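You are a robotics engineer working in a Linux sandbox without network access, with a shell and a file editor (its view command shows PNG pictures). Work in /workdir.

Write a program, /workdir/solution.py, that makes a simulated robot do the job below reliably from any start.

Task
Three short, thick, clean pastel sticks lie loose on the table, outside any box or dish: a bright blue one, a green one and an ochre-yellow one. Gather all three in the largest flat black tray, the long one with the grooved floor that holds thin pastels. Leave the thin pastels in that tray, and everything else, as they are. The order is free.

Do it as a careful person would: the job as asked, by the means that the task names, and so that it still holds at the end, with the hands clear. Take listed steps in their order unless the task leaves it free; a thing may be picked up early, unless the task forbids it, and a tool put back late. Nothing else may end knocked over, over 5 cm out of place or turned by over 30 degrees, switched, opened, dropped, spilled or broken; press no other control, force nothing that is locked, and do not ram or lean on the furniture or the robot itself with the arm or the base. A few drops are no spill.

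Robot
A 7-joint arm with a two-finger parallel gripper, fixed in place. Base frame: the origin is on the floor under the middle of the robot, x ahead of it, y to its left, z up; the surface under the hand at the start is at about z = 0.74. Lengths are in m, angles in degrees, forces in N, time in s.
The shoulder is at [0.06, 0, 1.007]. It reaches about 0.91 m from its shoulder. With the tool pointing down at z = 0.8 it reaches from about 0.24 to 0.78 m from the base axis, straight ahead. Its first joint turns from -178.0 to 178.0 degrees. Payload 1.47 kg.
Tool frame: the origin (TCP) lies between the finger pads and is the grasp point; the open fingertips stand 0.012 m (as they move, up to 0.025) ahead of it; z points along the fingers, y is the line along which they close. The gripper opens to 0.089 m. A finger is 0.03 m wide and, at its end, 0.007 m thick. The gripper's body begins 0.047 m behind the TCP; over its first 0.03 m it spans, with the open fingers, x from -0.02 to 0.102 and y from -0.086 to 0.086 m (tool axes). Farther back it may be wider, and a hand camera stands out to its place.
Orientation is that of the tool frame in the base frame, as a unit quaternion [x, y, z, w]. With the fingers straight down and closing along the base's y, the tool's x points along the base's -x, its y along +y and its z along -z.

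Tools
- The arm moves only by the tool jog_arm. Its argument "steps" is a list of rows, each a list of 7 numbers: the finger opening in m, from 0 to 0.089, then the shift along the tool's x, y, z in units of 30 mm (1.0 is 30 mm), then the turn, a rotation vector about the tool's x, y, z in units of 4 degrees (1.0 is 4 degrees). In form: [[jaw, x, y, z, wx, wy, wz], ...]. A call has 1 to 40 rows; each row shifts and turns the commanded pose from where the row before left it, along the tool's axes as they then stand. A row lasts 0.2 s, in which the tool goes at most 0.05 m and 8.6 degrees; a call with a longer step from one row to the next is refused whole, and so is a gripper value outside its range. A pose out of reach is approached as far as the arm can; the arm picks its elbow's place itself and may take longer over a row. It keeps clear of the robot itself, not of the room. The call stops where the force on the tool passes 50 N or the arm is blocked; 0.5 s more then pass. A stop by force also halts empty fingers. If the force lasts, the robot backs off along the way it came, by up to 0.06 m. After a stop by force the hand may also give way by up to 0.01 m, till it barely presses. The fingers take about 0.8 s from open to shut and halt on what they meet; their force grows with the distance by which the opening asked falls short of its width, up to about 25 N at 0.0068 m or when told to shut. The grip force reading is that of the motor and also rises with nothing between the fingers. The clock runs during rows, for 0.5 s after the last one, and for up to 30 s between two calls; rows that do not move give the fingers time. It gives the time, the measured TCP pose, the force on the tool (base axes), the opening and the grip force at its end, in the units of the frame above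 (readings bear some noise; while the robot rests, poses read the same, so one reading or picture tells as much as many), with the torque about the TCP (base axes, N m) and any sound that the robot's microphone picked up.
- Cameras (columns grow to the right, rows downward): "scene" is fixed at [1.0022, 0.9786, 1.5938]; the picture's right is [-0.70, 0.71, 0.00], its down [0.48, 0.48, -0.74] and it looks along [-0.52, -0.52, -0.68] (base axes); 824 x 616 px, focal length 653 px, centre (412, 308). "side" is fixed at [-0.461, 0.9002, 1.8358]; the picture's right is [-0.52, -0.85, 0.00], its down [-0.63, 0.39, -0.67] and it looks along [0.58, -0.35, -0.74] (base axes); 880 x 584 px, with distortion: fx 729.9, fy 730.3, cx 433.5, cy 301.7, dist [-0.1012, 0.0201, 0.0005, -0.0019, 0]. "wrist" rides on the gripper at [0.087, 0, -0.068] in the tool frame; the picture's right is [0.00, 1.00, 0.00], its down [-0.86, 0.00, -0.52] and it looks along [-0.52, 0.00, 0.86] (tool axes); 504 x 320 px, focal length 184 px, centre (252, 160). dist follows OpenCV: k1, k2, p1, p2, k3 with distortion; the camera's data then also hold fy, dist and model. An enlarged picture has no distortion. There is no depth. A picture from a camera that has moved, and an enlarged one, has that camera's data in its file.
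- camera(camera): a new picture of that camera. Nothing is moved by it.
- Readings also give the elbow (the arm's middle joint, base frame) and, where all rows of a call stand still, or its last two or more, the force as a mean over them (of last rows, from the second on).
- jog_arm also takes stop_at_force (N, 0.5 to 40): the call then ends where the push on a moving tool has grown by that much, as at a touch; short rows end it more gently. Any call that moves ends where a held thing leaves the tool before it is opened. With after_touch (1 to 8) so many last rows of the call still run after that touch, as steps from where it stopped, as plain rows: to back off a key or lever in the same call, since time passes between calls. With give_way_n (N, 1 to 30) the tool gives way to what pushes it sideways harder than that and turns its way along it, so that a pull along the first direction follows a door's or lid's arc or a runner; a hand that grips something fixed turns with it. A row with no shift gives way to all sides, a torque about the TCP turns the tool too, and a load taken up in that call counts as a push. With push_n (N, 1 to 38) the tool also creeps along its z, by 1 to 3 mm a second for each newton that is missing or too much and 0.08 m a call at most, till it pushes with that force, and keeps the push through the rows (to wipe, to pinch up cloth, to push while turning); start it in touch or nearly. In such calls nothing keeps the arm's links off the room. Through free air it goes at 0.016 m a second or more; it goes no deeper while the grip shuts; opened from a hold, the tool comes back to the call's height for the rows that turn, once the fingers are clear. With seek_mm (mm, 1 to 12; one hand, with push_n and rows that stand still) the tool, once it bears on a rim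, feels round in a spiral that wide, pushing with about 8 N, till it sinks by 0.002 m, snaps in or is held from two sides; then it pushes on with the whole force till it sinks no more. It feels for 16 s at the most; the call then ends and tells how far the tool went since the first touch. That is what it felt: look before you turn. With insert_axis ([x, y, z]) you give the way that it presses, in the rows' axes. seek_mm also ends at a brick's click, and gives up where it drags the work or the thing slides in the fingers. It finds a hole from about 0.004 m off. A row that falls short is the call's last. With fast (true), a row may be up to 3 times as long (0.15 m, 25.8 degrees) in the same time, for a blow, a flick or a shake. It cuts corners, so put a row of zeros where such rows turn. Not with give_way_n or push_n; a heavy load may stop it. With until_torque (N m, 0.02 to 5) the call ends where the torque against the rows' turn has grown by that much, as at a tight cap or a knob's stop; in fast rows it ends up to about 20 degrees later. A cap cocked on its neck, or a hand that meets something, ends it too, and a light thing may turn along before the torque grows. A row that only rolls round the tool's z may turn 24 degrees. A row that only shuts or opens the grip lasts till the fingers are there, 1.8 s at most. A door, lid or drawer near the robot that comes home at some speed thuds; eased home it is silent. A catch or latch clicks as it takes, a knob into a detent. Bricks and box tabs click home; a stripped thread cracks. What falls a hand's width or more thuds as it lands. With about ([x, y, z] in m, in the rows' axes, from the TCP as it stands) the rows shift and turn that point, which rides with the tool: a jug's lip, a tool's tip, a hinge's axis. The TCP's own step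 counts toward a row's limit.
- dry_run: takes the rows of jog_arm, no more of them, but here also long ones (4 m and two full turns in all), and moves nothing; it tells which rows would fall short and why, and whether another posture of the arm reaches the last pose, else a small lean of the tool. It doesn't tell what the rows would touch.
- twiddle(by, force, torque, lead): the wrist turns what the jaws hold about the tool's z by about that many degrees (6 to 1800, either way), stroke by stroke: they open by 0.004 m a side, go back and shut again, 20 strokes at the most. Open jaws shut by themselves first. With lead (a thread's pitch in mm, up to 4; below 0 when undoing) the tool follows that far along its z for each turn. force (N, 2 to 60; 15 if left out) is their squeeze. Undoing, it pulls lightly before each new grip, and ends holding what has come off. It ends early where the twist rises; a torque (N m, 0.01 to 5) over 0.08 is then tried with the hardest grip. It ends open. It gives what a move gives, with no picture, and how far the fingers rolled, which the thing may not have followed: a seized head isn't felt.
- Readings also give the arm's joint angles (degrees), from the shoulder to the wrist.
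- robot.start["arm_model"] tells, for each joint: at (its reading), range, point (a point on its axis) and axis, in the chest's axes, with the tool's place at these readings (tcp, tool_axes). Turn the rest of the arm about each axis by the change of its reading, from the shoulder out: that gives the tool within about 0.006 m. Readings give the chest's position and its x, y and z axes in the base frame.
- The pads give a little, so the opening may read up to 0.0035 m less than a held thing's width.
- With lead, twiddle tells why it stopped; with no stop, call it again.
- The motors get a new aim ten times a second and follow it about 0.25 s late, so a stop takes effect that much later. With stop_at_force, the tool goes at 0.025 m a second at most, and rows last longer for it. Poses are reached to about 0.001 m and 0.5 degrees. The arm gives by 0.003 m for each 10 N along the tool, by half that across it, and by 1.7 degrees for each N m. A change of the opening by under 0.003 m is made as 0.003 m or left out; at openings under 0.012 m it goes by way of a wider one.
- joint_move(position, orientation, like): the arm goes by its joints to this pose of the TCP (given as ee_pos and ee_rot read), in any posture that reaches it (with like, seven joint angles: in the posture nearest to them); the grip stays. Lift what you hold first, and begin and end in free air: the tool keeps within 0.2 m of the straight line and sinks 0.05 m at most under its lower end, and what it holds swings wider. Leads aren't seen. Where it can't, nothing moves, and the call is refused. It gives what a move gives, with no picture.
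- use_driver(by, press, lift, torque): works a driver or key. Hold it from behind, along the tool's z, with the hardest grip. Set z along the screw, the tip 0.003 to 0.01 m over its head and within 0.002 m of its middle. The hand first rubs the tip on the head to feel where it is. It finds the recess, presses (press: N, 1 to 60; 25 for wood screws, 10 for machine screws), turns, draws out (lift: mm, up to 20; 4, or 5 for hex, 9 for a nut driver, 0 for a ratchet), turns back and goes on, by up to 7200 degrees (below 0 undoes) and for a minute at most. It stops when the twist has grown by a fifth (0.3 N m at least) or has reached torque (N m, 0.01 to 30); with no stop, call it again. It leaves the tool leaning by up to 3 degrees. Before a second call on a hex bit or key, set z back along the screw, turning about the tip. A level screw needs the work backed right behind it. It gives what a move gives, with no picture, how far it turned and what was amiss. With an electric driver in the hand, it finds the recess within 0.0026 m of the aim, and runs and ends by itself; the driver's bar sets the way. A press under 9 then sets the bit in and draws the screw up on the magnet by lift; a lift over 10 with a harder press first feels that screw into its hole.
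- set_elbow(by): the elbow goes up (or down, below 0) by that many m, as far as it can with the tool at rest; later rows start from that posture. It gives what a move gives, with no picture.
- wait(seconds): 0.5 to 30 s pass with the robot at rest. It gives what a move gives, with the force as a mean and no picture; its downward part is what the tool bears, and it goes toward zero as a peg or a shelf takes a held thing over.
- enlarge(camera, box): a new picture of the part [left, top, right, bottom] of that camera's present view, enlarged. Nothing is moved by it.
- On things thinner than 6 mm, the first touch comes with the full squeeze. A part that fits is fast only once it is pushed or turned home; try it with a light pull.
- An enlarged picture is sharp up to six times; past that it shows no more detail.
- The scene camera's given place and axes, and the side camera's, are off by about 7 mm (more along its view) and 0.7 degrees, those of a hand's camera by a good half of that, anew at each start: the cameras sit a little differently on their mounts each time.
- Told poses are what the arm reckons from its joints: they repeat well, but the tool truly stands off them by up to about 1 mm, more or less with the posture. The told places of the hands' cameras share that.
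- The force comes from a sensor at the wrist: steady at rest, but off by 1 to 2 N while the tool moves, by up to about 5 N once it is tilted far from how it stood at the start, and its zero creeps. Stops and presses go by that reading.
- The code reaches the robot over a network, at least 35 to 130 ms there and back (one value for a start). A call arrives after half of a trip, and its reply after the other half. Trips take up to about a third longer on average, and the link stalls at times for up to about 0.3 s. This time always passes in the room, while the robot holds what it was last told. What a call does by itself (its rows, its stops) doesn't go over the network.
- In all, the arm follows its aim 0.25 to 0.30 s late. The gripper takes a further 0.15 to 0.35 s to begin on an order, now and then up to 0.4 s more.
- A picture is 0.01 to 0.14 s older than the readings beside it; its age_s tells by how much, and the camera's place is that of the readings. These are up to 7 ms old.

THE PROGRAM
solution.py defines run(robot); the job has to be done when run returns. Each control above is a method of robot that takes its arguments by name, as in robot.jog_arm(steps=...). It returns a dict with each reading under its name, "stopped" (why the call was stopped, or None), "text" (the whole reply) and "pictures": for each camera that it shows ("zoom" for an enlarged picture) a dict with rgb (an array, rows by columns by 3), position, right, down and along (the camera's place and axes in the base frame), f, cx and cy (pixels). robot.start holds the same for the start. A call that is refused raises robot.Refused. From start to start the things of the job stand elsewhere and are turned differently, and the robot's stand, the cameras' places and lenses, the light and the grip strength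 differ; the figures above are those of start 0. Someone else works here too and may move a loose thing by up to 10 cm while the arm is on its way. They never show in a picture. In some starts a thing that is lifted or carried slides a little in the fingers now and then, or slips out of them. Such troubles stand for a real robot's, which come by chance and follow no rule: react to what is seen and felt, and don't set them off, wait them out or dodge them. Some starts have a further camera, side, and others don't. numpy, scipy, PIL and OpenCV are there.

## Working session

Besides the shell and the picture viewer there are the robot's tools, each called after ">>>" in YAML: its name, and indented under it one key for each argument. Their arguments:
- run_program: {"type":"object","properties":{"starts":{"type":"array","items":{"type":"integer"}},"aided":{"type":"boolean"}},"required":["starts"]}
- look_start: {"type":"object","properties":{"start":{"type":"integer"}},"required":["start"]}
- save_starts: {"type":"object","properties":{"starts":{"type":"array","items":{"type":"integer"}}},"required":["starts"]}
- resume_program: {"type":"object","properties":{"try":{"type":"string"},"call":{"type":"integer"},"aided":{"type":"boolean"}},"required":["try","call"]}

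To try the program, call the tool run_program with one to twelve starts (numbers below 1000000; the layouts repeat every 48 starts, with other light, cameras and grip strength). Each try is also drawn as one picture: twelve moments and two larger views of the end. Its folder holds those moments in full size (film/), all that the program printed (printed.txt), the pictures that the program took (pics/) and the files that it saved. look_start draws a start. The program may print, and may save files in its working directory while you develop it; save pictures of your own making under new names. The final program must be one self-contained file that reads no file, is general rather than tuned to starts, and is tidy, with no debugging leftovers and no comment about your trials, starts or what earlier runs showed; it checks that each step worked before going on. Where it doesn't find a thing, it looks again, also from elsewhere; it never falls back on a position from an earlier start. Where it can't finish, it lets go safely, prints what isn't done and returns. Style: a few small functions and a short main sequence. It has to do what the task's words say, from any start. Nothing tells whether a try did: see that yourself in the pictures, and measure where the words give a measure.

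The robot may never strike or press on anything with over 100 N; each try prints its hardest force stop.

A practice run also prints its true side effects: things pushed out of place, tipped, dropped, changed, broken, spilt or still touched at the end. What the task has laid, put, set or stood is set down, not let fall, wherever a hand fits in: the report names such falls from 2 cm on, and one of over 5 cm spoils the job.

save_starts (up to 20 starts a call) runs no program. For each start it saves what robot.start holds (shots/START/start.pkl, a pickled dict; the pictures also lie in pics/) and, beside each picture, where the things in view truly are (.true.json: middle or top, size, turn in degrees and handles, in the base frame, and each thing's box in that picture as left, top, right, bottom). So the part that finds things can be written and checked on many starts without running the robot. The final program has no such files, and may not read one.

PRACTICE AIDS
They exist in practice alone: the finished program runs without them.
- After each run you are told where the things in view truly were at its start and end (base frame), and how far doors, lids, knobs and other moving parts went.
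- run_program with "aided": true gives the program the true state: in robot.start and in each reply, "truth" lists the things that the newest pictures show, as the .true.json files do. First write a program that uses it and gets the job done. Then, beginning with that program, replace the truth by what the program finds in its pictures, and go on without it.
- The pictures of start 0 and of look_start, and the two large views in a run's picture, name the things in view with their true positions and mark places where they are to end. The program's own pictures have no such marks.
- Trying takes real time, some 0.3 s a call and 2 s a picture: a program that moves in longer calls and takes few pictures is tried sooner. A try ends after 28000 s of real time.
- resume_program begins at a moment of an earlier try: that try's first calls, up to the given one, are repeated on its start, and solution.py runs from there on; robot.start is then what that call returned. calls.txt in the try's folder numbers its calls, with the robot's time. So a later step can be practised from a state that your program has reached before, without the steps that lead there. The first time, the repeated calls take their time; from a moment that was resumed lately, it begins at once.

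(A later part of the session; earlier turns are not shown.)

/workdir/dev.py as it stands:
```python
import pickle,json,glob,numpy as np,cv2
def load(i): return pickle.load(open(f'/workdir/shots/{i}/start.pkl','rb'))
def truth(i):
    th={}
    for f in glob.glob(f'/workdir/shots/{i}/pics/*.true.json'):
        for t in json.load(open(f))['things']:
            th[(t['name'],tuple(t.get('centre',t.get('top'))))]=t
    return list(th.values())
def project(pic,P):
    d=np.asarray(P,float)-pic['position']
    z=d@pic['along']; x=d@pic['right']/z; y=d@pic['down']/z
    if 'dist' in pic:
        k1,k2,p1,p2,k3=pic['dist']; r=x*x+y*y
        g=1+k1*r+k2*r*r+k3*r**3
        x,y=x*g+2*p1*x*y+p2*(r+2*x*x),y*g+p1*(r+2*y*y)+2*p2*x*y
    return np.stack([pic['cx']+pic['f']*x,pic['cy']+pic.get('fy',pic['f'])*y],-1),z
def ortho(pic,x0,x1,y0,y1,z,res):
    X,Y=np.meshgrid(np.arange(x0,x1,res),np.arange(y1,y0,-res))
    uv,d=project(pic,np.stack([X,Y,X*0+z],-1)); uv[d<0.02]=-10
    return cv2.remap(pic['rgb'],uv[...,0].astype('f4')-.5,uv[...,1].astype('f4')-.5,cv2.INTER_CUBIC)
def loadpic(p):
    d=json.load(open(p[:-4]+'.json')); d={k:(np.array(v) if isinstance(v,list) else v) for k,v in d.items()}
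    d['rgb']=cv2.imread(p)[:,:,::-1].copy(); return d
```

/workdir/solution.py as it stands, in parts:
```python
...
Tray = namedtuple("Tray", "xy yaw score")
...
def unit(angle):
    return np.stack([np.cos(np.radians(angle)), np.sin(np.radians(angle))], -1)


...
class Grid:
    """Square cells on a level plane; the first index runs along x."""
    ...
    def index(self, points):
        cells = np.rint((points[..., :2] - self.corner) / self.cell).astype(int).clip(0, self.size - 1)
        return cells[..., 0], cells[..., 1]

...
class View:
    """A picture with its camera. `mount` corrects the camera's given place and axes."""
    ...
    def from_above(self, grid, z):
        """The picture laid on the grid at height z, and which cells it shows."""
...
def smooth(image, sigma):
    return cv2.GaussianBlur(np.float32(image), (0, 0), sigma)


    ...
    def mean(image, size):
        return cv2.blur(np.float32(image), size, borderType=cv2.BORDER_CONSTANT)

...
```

>>> run_program:
  starts: [1,2,3,5,6,8]

```text
start 1: the program ran to its end; ended at 278 s after 153 calls; force stops 0; side effects: none; picture: runs/006_start1/film.png
truly, at the start (base frame, m): soft half stick middle [0.633, -0.069, 0.747], turned -108.0 degrees; slotted pastel tray top [0.381, -0.746, 0.752], turned 179.0 degrees; soft half stick middle [0.764, -0.071, 0.747], turned 25.0 degrees; soft half stick middle [0.846, -0.097, 0.747], turned -119.0 degrees; electric pencil sharpener middle [0.315, -0.335, 0.801], turned 180.0 degrees; shavings tray middle [0.315, -0.322, 0.765], turned 180.0 degrees; bristle brush middle [0.51, -0.25, 0.746], turned -177.0 degrees; sanding paddle middle [0.54, -0.192, 0.743], turned -177.0 degrees; water bowl middle [0.555, -0.375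, 0.771], turned 180.0 degrees; hard pastel middle [0.326, -0.564, 0.751], turned -91.0 degrees; hard pastel middle [0.337, -0.565, 0.751], turned -91.0 degrees; electric pencil sharpener cord middle [0.146, -0.55, 0.748]; hard pastel middle [0.314, -0.603, 0.751], turned -91.0 degrees; hard pastel middle [0.439, -0.586, 0.751], turned -91.0 degrees
truly, at the end (base frame, m): soft half stick middle [0.369, -0.552, 0.759], turned 179.0 degrees; slotted pastel tray top [0.381, -0.746, 0.752], turned 179.0 degrees; soft half stick middle [0.367, -0.59, 0.759], turned -1.0 degrees; soft half stick middle [0.846, -0.097, 0.747], turned -119.0 degrees; sanded pastel panel middle [0.865, -0.275, 0.744], turned 180.0 degrees; eraser middle [0.685, -0.35, 0.746], turned -110.0 degrees; blunt pastel pencil middle [0.865, -0.416, 0.749], turned 180.0 degrees; sanding paddle middle [0.54, -0.192, 0.743], turned -177.0 degrees; blunt pastel pencil middle [0.865, -0.432, 0.749], turned 180.0 degrees; pencil tray middle [0.865, -0.438, 0.748], turned 180.0 degrees; blunt pastel pencil middle [0.865, -0.448, 0.749], turned 180.0 degrees; pencil pot middle [0.695, -0.432, 0.788], turned 180.0 degrees; large blending stump middle [0.865, -0.464, 0.75], turned 180.0 degrees; bristle brush middle [0.51, -0.25, 0.746], turned -177.0 degrees; water bowl middle [0.555, -0.375, 0.771], turned 180.0 degrees; fixative spray middle [1.158, -0.4, 0.852], turned 180.0 degrees
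[-23.1, -31.0, -21.2, 138.8, -11.5, 70.8, 10.7]
  rough Tray(xy=array([ 0.383, -0.735]), yaw=90, score=0.2431463599205017)
mount [-1.9  2.9 -4.3] [0.21 0.26 0.12]
  tray Tray(xy=array([ 0.379, -0.744]), yaw=89.0, score=0.18483397364616394)
blue 22.8
  guess [ 0.618 -0.055]
  seen [ 0.632 -0.069] 73 [-0.2  0.3]
  grip [ 0.633 -0.067  0.769 72.635  0.    15.   ] 0.036 cost 0.8 gap 0.0624
  seen [ 0.632 -0.069] 72 [ 0.1 -0.3]
  held 0.014 27.5 [0.1, -0.2, 0.6]
  release [  0.371  -0.552   0.781 359.     -0.078  14.546] cost 32.2 gap 0.0060
  stopped: stopped in row 11 [ 0.371 -0.552  0.781 -0.583 -0.04  14.819] [0.1, -0.3, 0.4] 0.014
  down [  -0.       0.       0.    -359.583    0.039    0.273] 0.014 [0.1, -0.3, 0.4]
  seen [ 0.369 -0.55 ] 179 [-0.7  1.5]
green 94.6
  guess [ 0.752 -0.058]
  seen [ 0.764 -0.071] -154 [-0.2 -0.7]
  grip [ 0.765 -0.07   0.769 25.776  0.    15.   ] 0.036 cost 0.3 gap 0.0408
  seen [ 0.767 -0.069] -154 [3.4 1.6]
  held 0.014 27.8 [0.0, -0.1, 0.5]
  release [  0.37   -0.59    0.78  359.     -0.072  15.196] cost 33.9 gap 0.0060
  stopped: stopped in row 10 [ 0.37  -0.59   0.781 -0.856 -0.349 15.063] [-0.3, -0.4, 0.6] 0.014
  down [   0.       0.       0.    -359.856   -0.278   -0.133] 0.014 [-0.3, -0.4, 0.6]
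  seen [ 0.367 -0.589] -179 [-0.4  0.8]
ochre 155.2
  guess [ 0.837 -0.086]
  seen [ 0.845 -0.099] 61 [-0.   0.1]
  grip [  0.846  -0.1     0.769 331.215   0.     25.   ] 0.052 cost 2.7 gap 0.0372
ochre stick: it is not where it should be
ochre 187.6
  guess [ 0.837 -0.086]
  seen [ 0.844 -0.1  ] 61 [-1.6 -2.5]
  grip [  0.845  -0.101   0.769 331.277   0.     25.   ] 0.052 cost 2.7 gap 0.0352
ochre stick: it is not where it should be
ochre 218.1
  guess [ 0.837 -0.086]
  seen [ 0.845 -0.099] 61 [-0.4 -1. ]
  grip [  0.846  -0.1     0.769 331.065   0.     25.   ] 0.052 cost 2.7 gap 0.0372
ochre stick: it is not where it should be
ochre 247.1
  guess [ 0.837 -0.086]
  seen [ 0.845 -0.099] 62 [-0.3  0.5]
  grip [  0.846  -0.1     0.769 331.502   0.     25.   ] 0.052 cost 2.7 gap 0.0380
ochre stick: it is not where it should be
Not in the tray: ochre

start 2: the program ran to its end; ended at 218 s after 106 calls; force stops 0; side effects: none; picture: runs/006_start2/film.png
truly, at the start (base frame, m): soft half stick middle [0.092, 0.639, 0.747], turned 44.0 degrees; slotted pastel tray top [0.746, 0.381, 0.752], turned -90.0 degrees; soft half stick middle [-0.012, 0.647, 0.747], turned 62.0 degrees; soft half stick middle [0.066, 0.798, 0.747], turned -116.0 degrees; sanding paddle middle [0.192, 0.54, 0.743], turned -87.0 degrees; bristle brush middle [0.25, 0.51, 0.746], turned -87.0 degrees; electric pencil sharpener middle [0.335, 0.315, 0.801], turned -90.0 degrees
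truly, at the end (base frame, m): soft half stick middle [0.55, 0.368, 0.759], turned 90.0 degrees; slotted pastel tray top [0.746, 0.381, 0.752], turned -91.0 degrees; soft half stick middle [0.589, 0.367, 0.759], turned 90.0 degrees; soft half stick middle [0.654, 0.303, 0.759], turned 180.0 degrees; hard pastel middle [0.603, 0.314, 0.751], turned -1.0 degrees; hard pastel middle [0.564, 0.326, 0.751], turned -1.0 degrees; hard pastel middle [0.565, 0.337, 0.751], turned -1.0 degrees; hard pastel middle [0.637, 0.386, 0.758], turned -88.0 degrees; hard pastel middle [0.694, 0.336, 0.751], turned -1.0 degrees; hard pastel middle [0.706, 0.313, 0.751], turned -1.0 degrees; hard pastel middle [0.709, 0.359, 0.751], turned -1.0 degrees; hard pastel middle [0.604, 0.418, 0.756], turned 178.0 degrees; hard pastel middle [0.607, 0.429, 0.757], turned 177.0 degrees; hard pastel middle [0.713, 0.393, 0.751], turned -1.0 degrees; hard pastel middle [0.73, 0.381, 0.751], turned -1.0 degrees; hard pastel middle [0.586, 0.439, 0.751], turned -1.0 degrees
[100.5, 2.4, 2.0, 114.5, -0.1, 63.2, 0.4]
  rough Tray(xy=array([0.768, 0.34 ]), yaw=0, score=0.2005721628665924)
  short [ 0.606  0.267  0.927 26.056  0.    31.2  ] [ 0.606  0.272  0.926 26.148 -0.071 31.082] [57.9, 15.5, -31.2, 120.2, 21.8, 16.3, -15.7]
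mount [-1.5 -5.1 -7. ] [ 0.31 -0.12 -0.5 ]
  tray Tray(xy=array([0.745, 0.393]), yaw=0.0, score=0.1955963671207428)
blue 27.1
  guess [0.089 0.624]
  seen [0.093 0.638] -136 [-0.2 -0.3]
  grip [ 0.094  0.639  0.769 44.237  0.    15.   ] 0.036 cost 0.4 gap 0.0555
  seen [0.092 0.637] -136 [-0.7 -0.7]
  held 0.014 27.6 [-0.4, -0.1, 0.2]
  release [ 0.55   0.369  0.782 90.     0.045 14.897] cost 31.2 gap 0.0060
  stopped: stopped in row 10 [ 0.551  0.369  0.782 89.92   0.011 14.943] [-0.3, 0.3, 0.8] 0.014
  down [ 0.     0.     0.001 -0.08  -0.034  0.046] 0.014 [-0.3, 0.3, 0.8]
  seen [0.55  0.367] 90 [-0.3  0.4]
green 101.4
  guess [-0.017  0.634]
  seen [-0.011  0.646] 62 [ 0.6 -0.3]
  grip [-0.01   0.647  0.769 61.969  0.    15.   ] 0.036 cost 0.3 gap 0.0544
  seen [-0.012  0.646] 62 [-0.5 -0.6]
  held 0.014 27.9 [-0.3, 0.2, 0.1]
  release [ 0.588  0.368  0.781 90.     0.097 14.806] cost 32.7 gap 0.0060
  stopped: stopped in row 11 [ 0.589  0.368  0.782 90.021  0.161 14.632] [-0.6, 0.2, 0.6] 0.014
  down [ 0.    -0.001  0.001  0.021  0.063 -0.174] 0.014 [-0.6, 0.2, 0.6]
  seen [0.588 0.367] 90 [-0.5 -0.3]
ochre 161.2
  guess [0.068 0.784]
  seen [0.067 0.797] 65 [-0.2 -0.7]
  grip [ 0.068  0.798  0.771 65.009  0.    30.   ] 0.036 cost 1.0 gap 0.0788
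  seen [0.066 0.797] 66 [-0.6 -0.2]
  held 0.014 27.9 [-0.2, 0.2, 0.3]
  release [ 0.654  0.303  0.783  0.     0.082 29.967] cost 35.5 gap 0.0060
  stopped: stopped in row 10 [ 0.655  0.302  0.784 -0.273  0.31  29.906] [-0.3, 0.0, 0.7] 0.014
  down [ 0.001 -0.001  0.001 -0.273  0.228 -0.061] 0.014 [-0.3, 0.0, 0.7]
  seen [0.653 0.303] -179 [ 0.8 -0.4]
All three sticks are in the tray.

start 3: the program ran to its end; ended at 223 s after 108 calls; force stops 0; side effects: none; picture: runs/006_start3/film.png
truly, at the start (base frame, m): soft half stick middle [0.698, -0.121, 0.747], turned 65.0 degrees; slotted pastel tray top [0.381, -0.746, 0.752], turned 179.0 degrees; soft half stick middle [0.792, 0.019, 0.747], turned 163.0 degrees; soft half stick middle [0.642, -0.007, 0.747], turned 117.0 degrees; sanding paddle middle [0.54, -0.192, 0.743], turned -177.0 degrees; bristle brush middle [0.51, -0.25, 0.746], turned -177.0 degrees; electric pencil sharpener middle [0.315, -0.335, 0.801], turned 180.0 degrees; shavings tray middle [0.315, -0.322, 0.765], turned 180.0 degrees
truly, at the end (base frame, m): soft half stick middle [0.371, -0.549, 0.759], turned 0.0 degrees; slotted pastel tray top [0.381, -0.746, 0.752], turned 179.0 degrees; soft half stick middle [0.367, -0.587, 0.759], turned 179.0 degrees; soft half stick middle [0.304, -0.663, 0.759], turned 179.0 degrees; hard pastel middle [0.314, -0.603, 0.751], turned -91.0 degrees; hard pastel middle [0.326, -0.564, 0.751], turned -91.0 degrees; hard pastel middle [0.337, -0.565, 0.751], turned -91.0 degrees; hard pastel middle [0.386, -0.637, 0.758], turned -178.0 degrees; hard pastel middle [0.336, -0.694, 0.751], turned -91.0 degrees; hard pastel middle [0.313, -0.706, 0.751], turned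 -91.0 degrees; hard pastel middle [0.358, -0.71, 0.751], turned -91.0 degrees; hard pastel middle [0.418, -0.604, 0.756], turned 88.0 degrees; hard pastel middle [0.429, -0.607, 0.757], turned 87.0 degrees; hard pastel middle [0.392, -0.714, 0.751], turned -91.0 degrees; hard pastel middle [0.381, -0.73, 0.751], turned -91.0 degrees; hard pastel middle [0.439, -0.586, 0.751], turned -91.0 degrees
[0.9, -15.6, -0.3, 128.0, 0.3, 67.6, -0.3]
  rough Tray(xy=array([ 0.387, -0.76 ]), yaw=90, score=0.22617998719215393)
mount [-3.1  2.7  4.6] [ 0.05  0.34 -0.09]
  tray Tray(xy=array([ 0.382, -0.745]), yaw=89.5, score=0.19492201507091522)
blue 28.6
  guess [ 0.698 -0.147]
  seen [ 0.698 -0.122] 66 [-0.1 -0.8]
  grip [ 0.698 -0.121  0.769 65.59   0.    15.   ] 0.036 cost 0.8 gap 0.0392
  seen [ 0.698 -0.123] 66 [ 0.3 -0.9]
  held 0.0139 23.7 [-0.1, -0.7, -0.1]
  release [  0.37   -0.549   0.78  359.5    -0.1    14.981] cost 32.1 gap 0.0060
  stopped: stopped in row 9: [ 0.371 -0.549  0.781 -0.144 -0.212 15.061] [-0.1, -0.5, -0.2] 0.0139
  down [   0.001   -0.       0.001 -359.644   -0.113    0.08 ] 0.0139 [-0.1, -0.5, -0.2]
  seen [ 0.371 -0.549] -180 [1.8 0. ]
green 101.3
  guess [ 0.789 -0.01 ]
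  seen [0.791 0.018] 163 [-0.1 -0. ]
  grip [  0.792   0.018   0.769 343.217   0.     15.   ] 0.036 cost 0.2 gap 0.0863
  seen [0.791 0.018] 164 [-0.1  0. ]
  held 0.0139 23.9 [-0.1, -0.3, 0.4]
  release [  0.368  -0.587   0.781 359.5     0.444  15.033] cost 33.7 gap 0.0060
  stopped: stopped in row 12 [ 0.368 -0.587  0.782 -0.524  0.416 14.945] [-0.2, -0.4, 0.7] 0.0139
  down [  -0.      -0.       0.    -360.024   -0.029   -0.088] 0.0139 [-0.2, -0.4, 0.7]
  seen [ 0.367 -0.587] -180 [0.6 0.4]
ochre 163.7
  guess [ 0.642 -0.037]
  seen [ 0.642 -0.008] 118 [ 0.2 -0.9]
  grip [  0.642  -0.009   0.769 298.052   0.     15.   ] 0.036 cost 0.6 gap 0.1395
  seen [ 0.641 -0.008] 118 [-0.3  0.5]
  held 0.0139 23.8 [0.2, -0.1, 0.3]
  release [  0.305  -0.663   0.781 359.5     0.271  14.816] cost 36.0 gap 0.0060
  short [  0.305  -0.663   0.925 359.5     0.271  14.816] [ 0.304 -0.66   0.928 -0.696 -0.024 14.932] [-75.7, 49.6, 2.9, 52.4, 12.6, 74.0, -76.2]
  stopped: stopped in row 11 [ 0.305 -0.663  0.781 -0.737  0.556 14.588] [0.1, -0.3, 0.4] 0.0139
  down [  -0.      -0.       0.    -360.237    0.285   -0.229] 0.0139 [0.1, -0.3, 0.4]
  seen [ 0.304 -0.663] 179 [-1.1  0.2]
All three sticks are in the tray.

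start 5: the program ran to its end; ended at 217 s after 106 calls; force stops 0; side effects: none; picture: runs/006_start5/film.png
truly, at the start (base frame, m): soft half stick middle [0.104, 0.546, 0.747], turned -71.0 degrees; slotted pastel tray top [0.746, 0.381, 0.752], turned -91.0 degrees; soft half stick middle [-0.012, 0.698, 0.747], turned 79.0 degrees; soft half stick middle [0.104, 0.502, 0.747], turned -174.0 degrees; electric pencil sharpener middle [0.335, 0.315, 0.801], turned -90.0 degrees; shavings tray middle [0.322, 0.315, 0.765], turned -90.0 degrees; bristle brush middle [0.25, 0.51, 0.746], turned -87.0 degrees; sanding paddle middle [0.192, 0.54, 0.743], turned -87.0 degrees; water bowl middle [0.375, 0.555, 0.771], turned -90.0 degrees; eraser middle [0.35, 0.685, 0.746], turned -20.0 degrees; hard pastel middle [0.564, 0.326, 0.751], turned -1.0 degrees; hard pastel middle [0.565, 0.337, 0.751], turned -1.0 degrees
truly, at the end (base frame, m): soft half stick middle [0.55, 0.369, 0.759], turned -91.0 degrees; slotted pastel tray top [0.746, 0.381, 0.752], turned -91.0 degrees; soft half stick middle [0.589, 0.366, 0.759], turned 89.0 degrees; soft half stick middle [0.617, 0.34, 0.759], turned -136.0 degrees; hard pastel middle [0.603, 0.314, 0.751], turned -1.0 degrees; hard pastel middle [0.564, 0.326, 0.751], turned -1.0 degrees; hard pastel middle [0.565, 0.337, 0.751], turned -1.0 degrees; hard pastel middle [0.637, 0.386, 0.758], turned -88.0 degrees; hard pastel middle [0.604, 0.418, 0.756], turned 178.0 degrees; hard pastel middle [0.607, 0.429, 0.757], turned 177.0 degrees; hard pastel middle [0.694, 0.336, 0.751], turned -1.0 degrees; hard pastel middle [0.586, 0.439, 0.751], turned -1.0 degrees; hard pastel middle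 [0.706, 0.313, 0.751], turned -1.0 degrees; hard pastel middle [0.587, 0.45, 0.751], turned -1.0 degrees; hard pastel middle [0.709, 0.359, 0.751], turned -1.0 degrees; hard pastel middle [0.587, 0.462, 0.751], turned -1.0 degrees
[54.2, -20.0, 15.8, 135.9, 6.2, 63.6, -5.0]
  rough Tray(xy=array([0.733, 0.407]), yaw=0, score=0.2720785439014435)
mount [-1.5 -2.   1.8] [ 0.   -0.16 -0.19]
  tray Tray(xy=array([0.746, 0.379]), yaw=-1.0, score=0.21232175827026367)
blue 25.0
  guess [0.112 0.559]
  seen [0.105 0.545] 109 [0.1 0. ]
  grip [  0.105   0.547   0.769 109.349   0.     15.   ] 0.036 cost 0.2 gap 0.0184
  seen [0.105 0.544] 109 [ 0.3 -0.8]
  held 0.014 27.4 [-0.1, 0.3, 0.6]
  release [ 0.55   0.369  0.781 89.    -0.106 14.986] cost 31.1 gap 0.0060
  stopped: stopped in row 11 [ 0.55   0.37   0.781 89.175 -0.055 14.954] [-0.3, 0.1, 1.1] 0.014
  down [-0.     0.     0.001  0.175  0.051 -0.032] 0.014 [-0.3, 0.1, 1.1]
  seen [0.55  0.368] 89 [-0.2  0.7]
green 97.6
  guess [-0.001  0.707]
  seen [-0.01   0.697] 79 [0.2 0.2]
  grip [-0.01   0.699  0.769 79.09   0.    15.   ] 0.036 cost 0.2 gap 0.0603
  seen [-0.011  0.697] 79 [-0.1 -0.3]
  held 0.014 28.2 [0.0, -0.1, 0.3]
  release [ 0.59   0.367  0.782 89.    -0.121 15.109] cost 32.7 gap 0.0060
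  stopped: stopped in row 10 [ 0.59   0.367  0.782 89.106  0.035 14.863] [-0.2, 0.1, 1.2] 0.014
  down [ 0.     0.001  0.001  0.106  0.155 -0.247] 0.014 [-0.2, 0.1, 1.2]
  seen [0.589 0.366] 89 [-0.6  0.2]
ochre 159.8
  guess [0.111 0.517]
  seen [0.105 0.501] -173 [ 0.  -0.3]
  grip [ 0.107  0.501  0.769  7.499  0.    15.   ] 0.036 cost 0.8 gap 0.0524
  seen [0.105 0.501] -173 [-0.   0.2]
  held 0.014 27.9 [-0.1, -0.2, 0.2]
  release [ 0.619  0.341  0.781 44.    -0.084 14.857] cost 42.2 gap 0.0020
  stopped: stopped in row 11 [ 0.619  0.341  0.782 43.93   0.044 14.636] [-0.2, -0.3, 0.6] 0.014
  down [-0.     0.001  0.001 -0.07   0.128 -0.222] 0.014 [-0.2, -0.3, 0.6]
  seen [0.618 0.34 ] 45 [0.  0.3]
All three sticks are in the tray.

start 6: the program ran to its end; ended at 322 s after 161 calls; force stops 0; side effects: none; picture: runs/006_start6/film.png
truly, at the start (base frame, m): soft half stick middle [0.802, -0.056, 0.747], turned 69.0 degrees; slotted pastel tray top [0.381, -0.746, 0.752], turned 179.0 degrees; soft half stick middle [0.884, -0.115, 0.747], turned 60.0 degrees; soft half stick middle [0.624, -0.066, 0.747], turned -155.0 degrees; bristle brush middle [0.51, -0.25, 0.746], turned -177.0 degrees; electric pencil sharpener middle [0.315, -0.335, 0.801], turned 180.0 degrees; sanding paddle middle [0.54, -0.192, 0.743], turned -177.0 degrees; shavings tray middle [0.315, -0.322, 0.765], turned 180.0 degrees; water bowl middle [0.555, -0.375, 0.771], turned 180.0 degrees; eraser middle [0.685, -0.35, 0.746], turned -110.0 degrees; pencil pot middle [0.695, -0.432, 0.788], turned 180.0 degrees
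truly, at the end (base frame, m): soft half stick middle [0.306, -0.656, 0.759], turned -1.0 degrees; slotted pastel tray top [0.381, -0.746, 0.752], turned 179.0 degrees; soft half stick middle [0.297, -0.561, 0.759], turned 75.0 degrees; soft half stick middle [0.626, -0.069, 0.747], turned -150.0 degrees; sanding paddle middle [0.54, -0.192, 0.743], turned -177.0 degrees; bristle brush middle [0.51, -0.25, 0.746], turned -177.0 degrees; eraser middle [0.685, -0.35, 0.746], turned -110.0 degrees; water bowl middle [0.555, -0.375, 0.771], turned 180.0 degrees; sanded pastel panel middle [0.865, -0.275, 0.744], turned 180.0 degrees; pencil pot middle [0.695, -0.432, 0.788], turned 180.0 degrees; electric pencil sharpener middle [0.315, -0.335, 0.801], turned 180.0 degrees; shavings tray middle [0.315, -0.322, 0.765], turned 180.0 degrees
.8, 0.2]
  rough Tray(xy=array([ 0.4  , -0.722]), yaw=90, score=0.20814692974090576)
mount [ 0.5  2.3 -3.5] [ 0.12 -0.28  0.17]
  tray Tray(xy=array([ 0.38 , -0.745]), yaw=89.5, score=0.18439485132694244)
blue 28.3
  guess [ 0.814 -0.057]
  seen [ 0.802 -0.058] 70 [0.3 0.1]
  grip [ 0.802 -0.057  0.77  59.724  0.    25.   ] 0.038 cost 1.8 gap 0.0627
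  seen [ 0.802 -0.058] 69 [ 0.1 -0.3]
  held 0.0141 26.2 [0.1, 0.4, -0.1]
  release [  0.304  -0.655   0.782 359.5     0.02   24.524] cost 35.6 gap 0.0060
  short [  0.304  -0.655   0.925 359.5     0.02   24.524] [ 0.306 -0.656  0.92  -0.399  0.322 24.709] [-84.1, 46.5, 13.0, 62.3, 15.8, 66.5, -80.8]
  stopped: stopped in row 10 [ 0.304 -0.656  0.782 -0.746 -0.187 24.959] [0.1, 0.4, 0.7] 0.0141
  down [   0.      -0.       0.    -360.246   -0.207    0.435] 0.0141 [0.1, 0.4, 0.7]
  seen [ 0.305 -0.655] 179 [ 2.5 -0.1]
green 105.2
  guess [ 0.895 -0.117]
  seen [ 0.883 -0.117] 59 [ 0.4 -0.6]
  grip [  0.883  -0.117   0.769 329.274   0.     35.   ] 0.052 cost 3.2 gap 0.0204
  seen [ 0.884 -0.116] 62 [0.2 1.3]
  held 0.038 25.5 [-0.1, 0.0, 0.1]
  release [  0.295  -0.561   0.782 344.5     0.26   34.955] cost 32.9 gap 0.0060
  stopped: stopped in row 11 [  0.295  -0.561   0.783 -15.421   0.35   34.592] [0.1, -0.1, 0.4] 0.038
  down [  -0.      -0.       0.001 -359.921    0.09    -0.364] 0.038 [0.1, -0.1, 0.4]
  seen [ 0.297 -0.561] 76 [-0.3  0.5]
ochre 167.9
  guess [ 0.637 -0.065]
  seen [ 0.623 -0.067] -154 [0.3 0.1]
  grip [ 0.624 -0.067  0.769 26.089  0.    15.   ] 0.036 cost 0.3 gap 0.0832
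  seen [ 0.623 -0.068] -154 [-0.1 -0.5]
  held 0.0141 25.9 [-0.1, 0.2, 0.3]
ochre stick: no free place in the tray
ochre 204.1
  guess [ 0.639 -0.066]
  seen [ 0.623 -0.068] -152 [-0.  0.]
  grip [ 0.625 -0.067  0.769 27.623  0.    15.   ] 0.036 cost 0.3 gap 0.0812
  seen [ 0.623 -0.068] -152 [-0.1 -0.1]
  held 0.0141 26.1 [-0.3, 0.1, 0.2]
ochre stick: no free place in the tray
ochre 242.4
  guess [ 0.639 -0.066]
  seen [ 0.624 -0.069] -151 [ 0.5 -0.2]
  grip [ 0.625 -0.068  0.769 29.034  0.    15.   ] 0.036 cost 0.4 gap 0.0824
  seen [ 0.624 -0.069] -150 [0.  0.1]
  held 0.0141 26.1 [-0.2, 0.0, 0.5]
ochre stick: no free place in the tray
ochre 279.3
  guess [ 0.64  -0.067]
  seen [ 0.624 -0.069] -150 [-0.1  0.2]
  grip [ 0.625 -0.068  0.769 29.946  0.    15.   ] 0.036 cost 0.4 gap 0.0779
  seen [ 0.624 -0.069] -150 [-0.  -0.3]
  held 0.0141 25.6 [-0.2, -0.1, 0.5]
ochre stick: no free place in the tray
Not in the tray: ochre

start 8: the program ran to its end; ended at 212 s after 106 calls; force stops 0; side effects: none; picture: runs/006_start8/film.png
truly, at the start (base frame, m): soft half stick middle [0.235, 0.69, 0.747], turned 113.0 degrees; slotted pastel tray top [0.746, 0.381, 0.752], turned -90.0 degrees; soft half stick middle [0.13, 0.811, 0.747], turned 33.0 degrees; soft half stick middle [0.027, 0.727, 0.747], turned 34.0 degrees; sanding paddle middle [0.192, 0.54, 0.743], turned -87.0 degrees; bristle brush middle [0.25, 0.51, 0.746], turned -87.0 degrees
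truly, at the end (base frame, m): soft half stick middle [0.603, 0.357, 0.759], turned 104.0 degrees; slotted pastel tray top [0.746, 0.381, 0.752], turned -91.0 degrees; soft half stick middle [0.666, 0.376, 0.759], turned -115.0 degrees; soft half stick middle [0.663, 0.46, 0.759], turned 59.0 degrees; hard pastel middle [0.607, 0.429, 0.757], turned 177.0 degrees; hard pastel middle [0.604, 0.418, 0.756], turned 178.0 degrees; hard pastel middle [0.637, 0.386, 0.758], turned -88.0 degrees; hard pastel middle [0.586, 0.439, 0.751], turned -1.0 degrees; hard pastel middle [0.587, 0.45, 0.751], turned 0.0 degrees; hard pastel middle [0.587, 0.462, 0.751], turned 0.0 degrees; hard pastel middle [0.713, 0.461, 0.751], turned 0.0 degrees; hard pastel middle [0.708, 0.483, 0.751], turned 0.0 degrees; hard pastel middle [0.713, 0.393, 0.751], turned 0.0 degrees; hard pastel middle [0.733, 0.414, 0.756], turned 173.0 degrees; square pastel middle [0.7, 0.522, 0.757], turned 2.0 degrees; hard pastel middle [0.709, 0.359, 0.751], turned 0.0 degrees
[109.0, -1.0, 3.6, 118.4, 0.0, 62.4, 0.2]
  rough Tray(xy=array([0.735, 0.417]), yaw=0, score=0.26617807149887085)
  short [ 0.583  0.341  0.927 33.132  0.    31.2  ] [ 0.582  0.345  0.926 33.603  0.16  31.199] [61.1, 18.0, -27.8, 116.4, 23.0, 17.4, -16.9]
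mount [ 0.4  3.3 -4. ] [-0.34  0.3  -0.35]
  tray Tray(xy=array([0.745, 0.379]), yaw=-1.0, score=0.21728967130184174)
blue 26.8
  guess [0.236 0.708]
  seen [0.236 0.689] 114 [1.1 0.4]
  grip [  0.236   0.69    0.769 114.331   0.     15.   ] 0.036 cost 0.4 gap 0.0124
  seen [0.236 0.688] 114 [-0.2 -0.2]
  held 0.0139 27.8 [-0.2, -0.3, -0.4]
  release [  0.603   0.357   0.781 104.     -0.167  14.594] cost 41.7 gap 0.0020
  stopped: stopped in row 9: [  0.603   0.357   0.782 103.896  -0.228  14.627] [-0.2, -0.4, 0.0] 0.0139
  down [-0.     0.     0.001 -0.104 -0.061  0.033] 0.0139 [-0.2, -0.4, 0.0]
  seen [0.603 0.357] 104 [-0.1  1.2]
green 97.2
  guess [0.132 0.825]
  seen [0.13 0.81] -147 [-0.4  0.2]
  grip [  0.129   0.804   0.774 133.274  -8.     40.   ] 0.052 cost 8.2 gap 0.0100
  seen [0.131 0.81 ] -147 [1.8 0.3]
  held 0.0401 27.0 [-0.4, -0.3, 0.1]
  release [  0.662   0.38    0.785 -16.     -8.016  39.992] cost 39.9 gap 0.0044
  stopped: stopped in row 10 [  0.662   0.381   0.786 -16.051  -8.255  40.458] [-0.6, -0.5, 0.4] 0.0401
  down [-0.     0.     0.001 -0.051 -0.239  0.465] 0.0401 [-0.6, -0.5, 0.4]
  seen [0.665 0.376] 66 [-0.3 -4. ]
ochre 156.2
  guess [0.032 0.744]
  seen [0.028 0.726] -146 [0.3 0.1]
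  grip [ 0.029  0.726  0.769 34.123  0.    15.   ] 0.036 cost 0.6 gap 0.0744
  seen [0.028 0.726] -145 [0.2 0.6]
  held 0.0139 27.5 [-0.5, -0.2, -0.1]
  release [ 0.664  0.461  0.782 59.    -0.163 15.464] cost 43.1 gap 0.0040
  stopped: stopped in row 11 [ 0.664  0.461  0.783 59.14   0.062 15.494] [-0.2, -0.3, 0.6] 0.0139
  down [-0.    -0.     0.002  0.14   0.225  0.03 ] 0.0139 [-0.2, -0.3, 0.6]
  seen [0.663 0.459] 59 [-0.3 -0.8]
All three sticks are in the tray.
```

```bash
cd /workdir && cat > t11.py <<'E'
import pickle,numpy as np,cv2,sys,glob
import solution as S
out=[]
for r in sys.argv[1:]:
    name,tray,rgb,corner,H=pickle.load(open(r+'/debug.pkl','rb'))[0]
    tray=S.Tray(*tray)
    ax=S.unit(np.array([tray.yaw,tray.yaw+90]))
    if np.linalg.norm(tray.xy-0.1*ax[0])>np.linalg.norm(tray.xy+0.1*ax[0]): ax=-ax
    u,v=np.meshgrid(np.arange(-0.26,0.06,0.001),np.arange(0.15,-0.15,-0.001))
    P=tray.xy+u[...,None]*ax[0]+v[...,None]*ax[1]
    fine=S.Grid(tray.xy,0.32,0.001); im=rgb[fine.index(P)][...,::-1]
    g=S.Grid(corner+0.34,0.34,0.002); h=H[g.index(P)]
    col=cv2.applyColorMap((np.clip(h/0.06,0,1)*255).astype('u1'),cv2.COLORMAP_TURBO)
    out.append(np.vstack([im,np.where(h[...,None]>0,0.5*col+0.5*im,im).astype('u1')]))
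cv2.imwrite('view/a.png',cv2.resize(np.hstack(out),None,fx=1.3,fy=1.3))
E
python3 t11.py runs/006_start{2,5,6,8}; ls runs/006_start1/pics | grep png | tail -32 | tr '\n' ' '
```

```text
102_wrist.png 104_wrist.png 106_wrist.png 108_wrist.png 112_wrist.png 114_scene.png 115_side.png 118_wrist.png 120_wrist.png 122_wrist.png 124_wrist.png 126_wrist.png 129_wrist.png 133_wrist.png 135_scene.png 136_side.png 139_wrist.png 141_wrist.png 143_wrist.png 145_wrist.png 147_wrist.png 149_wrist.png 153_wrist.png 155_scene.png 156_side.png 159_wrist.png 161_wrist.png 163_wrist.png 165_wrist.png 167_wrist.png 169_wrist.png 173_wrist.png 
```

View /workdir/view/a.png

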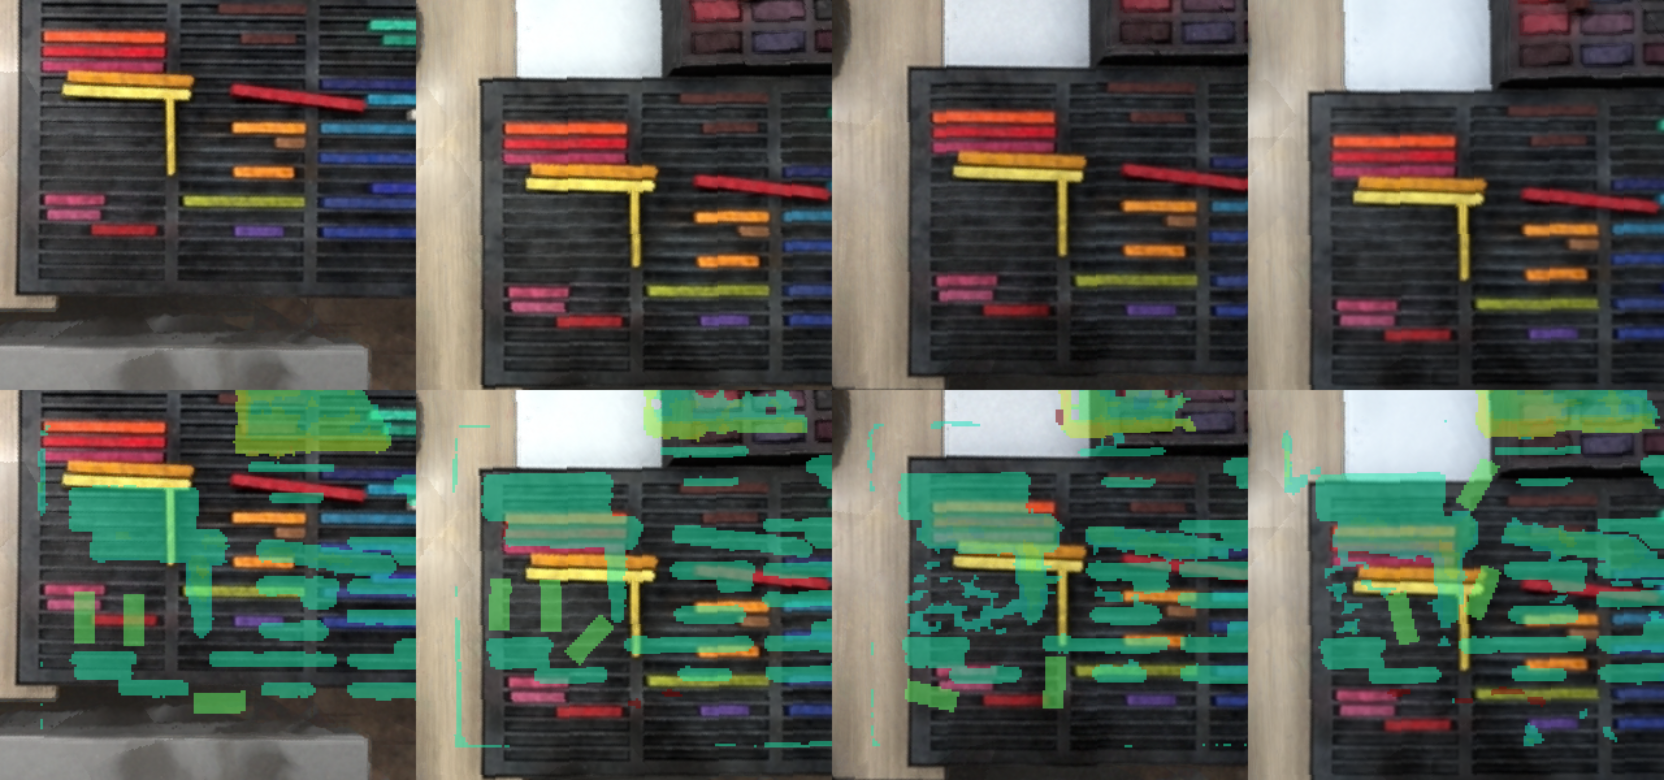

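```bash
cd /workdir && python3 - <<'E'
import cv2,numpy as np
a=[cv2.imread(f'runs/006_start1/pics/{n}_wrist.png') for n in ('108','112')]
cv2.imwrite('view/a.png',cv2.resize(np.hstack(a),None,fx=1.5,fy=1.5))
E
```

```text
(no output)
```

View /workdir/view/a.png

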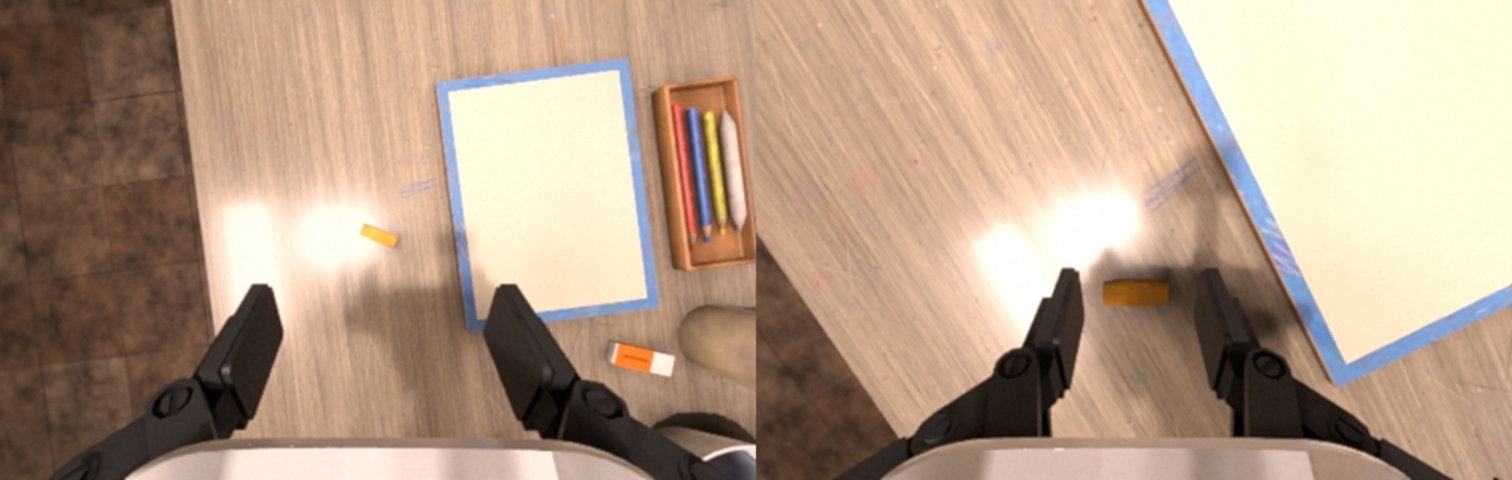

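```bash
cd /workdir && cat runs/006_start1/pics/112_wrist.json | head -30 | tr -d '\n '; echo; python3 - <<'E'
import cv2,numpy as np
im=cv2.imread('/workdir/runs/006_start1/pics/112_wrist.png')[...,::-1]
hsv=cv2.cvtColor(np.float32(im)/255,cv2.COLOR_RGB2HSV)
np.set_printoptions(precision=2,suppress=True,linewidth=200)
for y in range(180,216,3): print(y,hsv[y,240],hsv[y,255],hsv[y,270],im[y,255])
E
```

```text
{"position":[0.8901,-0.1234,0.9014],"right":[-0.4806,-0.877,-0.0022],"down":[-0.8718,0.4775,0.1094],"along":[-0.0949,0.0545,-0.994],"f":183.6,"cx":252.0,"cy":160.0,"age_s":0.026}
180 [22.7   0.27  0.55] [24.37  0.27  0.47] [25.    0.3   0.32] [120 101  88]
183 [23.33  0.28  0.5 ] [22.22  0.26  0.4 ] [24.55  0.34  0.25] [102  85  75]
186 [24.44  0.57  0.37] [26.54  0.66  0.31] [27.8   0.63  0.25] [79 50 27]
189 [29.69  0.84  0.45] [31.61  0.82  0.45] [31.54  0.9   0.34] [114  70  21]
192 [30.26  0.81  0.56] [30.    0.82  0.48] [31.96  0.88  0.41] [122  72  22]
195 [30.25  0.82  0.58] [30.3   0.81  0.49] [31.58  0.89  0.42] [124  74  23]
198 [30.47  0.83  0.6 ] [30.29  0.82  0.49] [30.65  0.87  0.42] [125  74  22]
201 [30.22  0.82  0.65] [29.4   0.84  0.47] [29.64  0.8   0.41] [119  68  19]
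204 [27.07  0.51  0.64] [26.87  0.55  0.48] [26.84  0.42  0.36] [122  85  55]
207 [22.98  0.34  0.54] [25.71  0.34  0.49] [26.67  0.38  0.37] [124 100  82]
210 [24.    0.33  0.6 ] [25.33  0.34  0.52] [23.08  0.37  0.42] [132 106  87]
213 [23.77  0.32  0.64] [25.71  0.36  0.53] [25.71  0.37  0.44] [135 107  86]
```

```bash
cd /workdir && cat > t12.py <<'E'
import dev,numpy as np,cv2,json,glob
import solution as S
np.set_printoptions(precision=2,suppress=True,linewidth=200)
def hsv(c): return cv2.cvtColor(np.float32(c).reshape(1,1,3)/255,cv2.COLOR_RGB2HSV).ravel()
for i in range(36):
    st=dev.load(i); T=dev.truth(i); line=f'{i:2d}'
    for cam in ('wrist','scene','side'):
        v=S.View(st['pictures'][cam],opening=0.089 if cam=='wrist' else None)
        got=None
        for t in T:
            if t['name']!='soft half stick': continue
            g=S.Grid(np.array(t['centre']),0.06,0.001); rgb,sh=v.from_above(g,0.748)
            if sh.mean()<0.5: continue
            H=cv2.cvtColor(S.smooth(rgb/255,0.8),cv2.COLOR_RGB2HSV)
            m=(H[...,0]>15)&(H[...,0]<65)&(H[...,1]>0.6)&(np.linalg.norm(g.xy-t['centre'][:2],axis=-1)<0.045)
            if 200<m.sum()<1400:
                b=sh&(H[...,1]<0.45)&(H[...,1]>0.08)
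                got=(hsv(np.median(rgb[m],0)),hsv(np.median(rgb[b],0)))
        line+=f' | {cam} '+('%.0f %.2f / %.0f %.2f'%(*got[0][:2],*got[1][:2]) if got else '       --        ')
    w=st['pictures']['wrist']['rgb']; 
    print(line,'| body',hsv(np.median(w[305:318,200:300].reshape(-1,3),0)),'all',hsv(np.median(w[:180].reshape(-1,3),0)))
E
python3 t12.py
```

```text
 0 | wrist 38 0.72 / 32 0.20 | scene 40 0.71 / 33 0.22 | side 37 0.72 / 30 0.26 | body [234.     0.14   0.27] all [34.62  0.17  0.58]
 1 | wrist 32 0.73 / 25 0.32 | scene 40 0.72 / 31 0.20 | side 37 0.79 / 34 0.22 | body [23.08  0.23  0.44] all [28.24  0.3   0.44]
 2 | wrist 39 0.67 / 32 0.23 | scene 33 0.83 / 33 0.19 | side 41 0.66 / 32 0.19 | body [32.31  0.25  0.4 ] all [28.97  0.27  0.43]
 3 | wrist 38 0.69 / 32 0.20 | scene 38 0.71 / 32 0.21 | side 35 0.74 / 27 0.30 | body [30.97  0.19  0.64] all [32.5   0.21  0.44]
 4 | wrist 40 0.71 / 36 0.19 | scene 33 0.84 / 37 0.17 | side 38 0.74 / 36 0.21 | body [349.09   0.08   0.26] all [25.    0.24  0.39]
 5 | wrist 40 0.75 / 37 0.22 | scene 45 0.71 / 34 0.23 | side 39 0.65 / 35 0.17 | body [12.    0.08  0.25] all [36.77  0.2   0.62]
 6 | wrist 38 0.68 / 33 0.20 | scene 40 0.70 / 36 0.17 | side 38 0.74 / 34 0.19 | body [32.73  0.11  0.38] all [34.84  0.22  0.55]
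 7 | wrist        --         | scene 36 0.83 / 34 0.19 | side 39 0.70 / 29 0.27 | body [18.67  0.24  0.37] all [32.    0.11  0.55]
 8 | wrist 42 0.69 / 37 0.19 | scene 40 0.71 / 28 0.17 | side 37 0.72 / 28 0.23 | body [37.5   0.05  0.68] all [28.97  0.28  0.41]
 9 | wrist 42 0.72 / 60 0.09 | scene 38 0.69 / 32 0.19 | side 40 0.68 / 36 0.18 | body [84.    0.06  0.31] all [65.45  0.09  0.48]
10 | wrist        --         | scene 40 0.72 / 40 0.17 | side 35 0.83 / 34 0.23 | body [20.    0.25  0.33] all [84.    0.05  0.42]
11 | wrist        --         | scene 36 0.84 / 35 0.20 | side 41 0.69 / 35 0.20 | body [40.    0.03  0.72] all [49.09  0.09  0.5 ]
12 | wrist 38 0.72 / 31 0.27 | scene 41 0.71 / 37 0.16 | side        --         | body [28.97  0.24  0.47] all [31.67  0.26  0.54]
13 | wrist 39 0.72 / 30 0.18 | scene 39 0.69 / 33 0.19 | side 32 0.84 / 38 0.16 | body [0.   0.02 0.49] all [30.    0.16  0.4 ]
14 | wrist        --         | scene 39 0.71 / 36 0.16 | side 38 0.73 / 32 0.22 | body [31.76  0.15  0.44] all [70.    0.05  0.47]
15 | wrist 36 0.78 / 32 0.21 | scene 39 0.72 / 30 0.17 | side 37 0.75 / 30 0.23 | body [18.    0.15  0.25] all [30.97  0.22  0.56]
16 | wrist        --         | scene 38 0.68 / 37 0.16 | side 40 0.73 / 35 0.20 | body [31.58  0.19  0.4 ] all [37.5   0.18  0.51]
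17 | wrist 42 0.69 / 45 0.16 | scene 31 0.79 / 36 0.17 | side 37 0.72 / 37 0.20 | body [150.     0.02   0.64] all [46.15  0.17  0.62]
18 | wrist 37 0.74 / 32 0.25 | scene 39 0.73 / 35 0.23 | side 39 0.71 / 37 0.22 | body [31.15  0.24  0.43] all [33.33  0.25  0.56]
19 | wrist        --         | scene 45 0.68 / 34 0.20 | side 40 0.69 / 32 0.14 | body [18.    0.14  0.29] all [60.    0.04  0.5 ]
20 | wrist 35 0.78 / 34 0.20 | scene 39 0.73 / 36 0.21 | side 34 0.78 / 32 0.21 | body [42.86  0.08  0.36] all [40.    0.03  0.41]
21 | wrist 37 0.70 / 34 0.18 | scene 41 0.70 / 42 0.13 | side 38 0.75 / 37 0.24 | body [30.    0.2   0.35] all [26.09  0.26  0.35]
22 | wrist 40 0.68 / 34 0.19 | scene 42 0.66 / 47 0.11 | side 39 0.69 / 36 0.13 | body [331.76   0.19   0.34] all [36.    0.19  0.62]
23 | wrist        --         | scene 38 0.76 / 34 0.23 | side 39 0.71 / 36 0.21 | body [40.    0.1   0.36] all [90.    0.05  0.49]
24 | wrist        --         | scene 39 0.70 / 33 0.21 | side 40 0.64 / 37 0.14 | body [27.69  0.07  0.71] all [46.67  0.08  0.46]
25 | wrist        --         | scene 36 0.74 / 31 0.27 | side 38 0.74 / 34 0.24 | body [0.   0.02 0.71] all [25.    0.09  0.5 ]
26 | wrist 39 0.71 / 34 0.25 | scene 40 0.72 / 38 0.17 | side 36 0.85 / 44 0.12 | body [34.29  0.15  0.38] all [30.97  0.27  0.45]
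27 | wrist        --         | scene 38 0.72 / 38 0.16 | side 38 0.74 / 33 0.23 | body [30.    0.04  0.44] all [160.     0.03   0.38]
28 | wrist 39 0.74 / 32 0.17 | scene 40 0.74 / 32 0.22 | side 35 0.79 / 37 0.20 | body [0.   0.11 0.21] all [37.5   0.18  0.53]
29 | wrist        --         | scene 41 0.70 / 44 0.14 | side 40 0.72 / 40 0.12 | body [23.33  0.19  0.37] all [40.    0.12  0.59]
30 | wrist        --         | scene 41 0.72 / 40 0.16 | side 41 0.70 / 38 0.16 | body [60.    0.04  0.28] all [180.     0.05   0.49]
31 | wrist 38 0.73 / 32 0.21 | scene 36 0.71 / 34 0.20 | side 39 0.73 / 36 0.23 | body [32.73  0.2   0.44] all [31.11  0.24  0.44]
32 | wrist        --         | scene 40 0.72 / 35 0.18 | side 37 0.79 / 35 0.19 | body [23.33  0.15  0.49] all [75.    0.03  0.48]
33 | wrist        --         | scene 38 0.74 / 34 0.19 | side 38 0.72 / 33 0.19 | body [41.54  0.11  0.45] all [77.14  0.06  0.48]
34 | wrist 33 0.86 / 33 0.19 | scene 38 0.68 / 33 0.19 | side 38 0.69 / 33 0.23 | body [30.    0.12  0.47] all [30.    0.1   0.39]
35 | wrist 38 0.74 / 31 0.22 | scene 40 0.72 / 35 0.17 | side 37 0.70 / 31 0.24 | body [30.    0.21  0.44] all [32.9   0.21  0.58]
```

```bash
cd /workdir && cat > t13.py <<'E'
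import dev,numpy as np,cv2,json,glob
import solution as S
np.set_printoptions(precision=2,suppress=True,linewidth=200)
def hsv(c): return cv2.cvtColor(np.float32(c).reshape(1,1,3)/255,cv2.COLOR_RGB2HSV).ravel()
res=[]
for i in range(36):
    st=dev.load(i); T=dev.truth(i)
    for cam in ('wrist','scene','side'):
        v=S.View(st['pictures'][cam],opening=0.089 if cam=='wrist' else None)
        for t in T:
            if t['name']!='eraser': continue
            g=S.Grid(np.array(t['centre']),0.06,0.001); rgb,sh=v.from_above(g,0.748)
            if sh.mean()<0.5: continue
            H=cv2.cvtColor(S.smooth(rgb/255,0.8),cv2.COLOR_RGB2HSV)
            m=(H[...,0]>5)&(H[...,0]<65)&(H[...,1]>0.6)&(np.linalg.norm(g.xy-t['centre'][:2],axis=-1)<0.035)
            if 200<m.sum()<1400:
                b=sh&(H[...,1]<0.45)&(H[...,1]>0.08)
                res.append((*hsv(np.median(rgb[m],0))[:2],hsv(np.median(rgb[b],0))[0],m.sum()))
res=np.array(res); print(len(res),t['name']); print(np.percentile(res,[0,5,50,95,100],axis=0))
print([ (t['name'],t['size']) for t in dev.truth(0) if t['name'] in('eraser','sanding paddle','bristle brush','sanded pastel panel','pencil pot','electric pencil sharpener','water bowl')])
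E
python3 t13.py
```

```text
9 water bowl
[[  26.1     0.69   33.    228.  ]
 [  26.56    0.7    33.85  412.  ]
 [  28.67    0.72   37.24  778.  ]
 [  33.39    0.78   45.83 1105.6 ]
 [  34.48    0.78   49.41 1130.  ]]
[('electric pencil sharpener', [0.092, 0.1, 0.122]), ('bristle brush', [0.22, 0.012, 0.012]), ('sanding paddle', [0.15, 0.034, 0.007]), ('water bowl', [0.15, 0.146, 0.061])]
```

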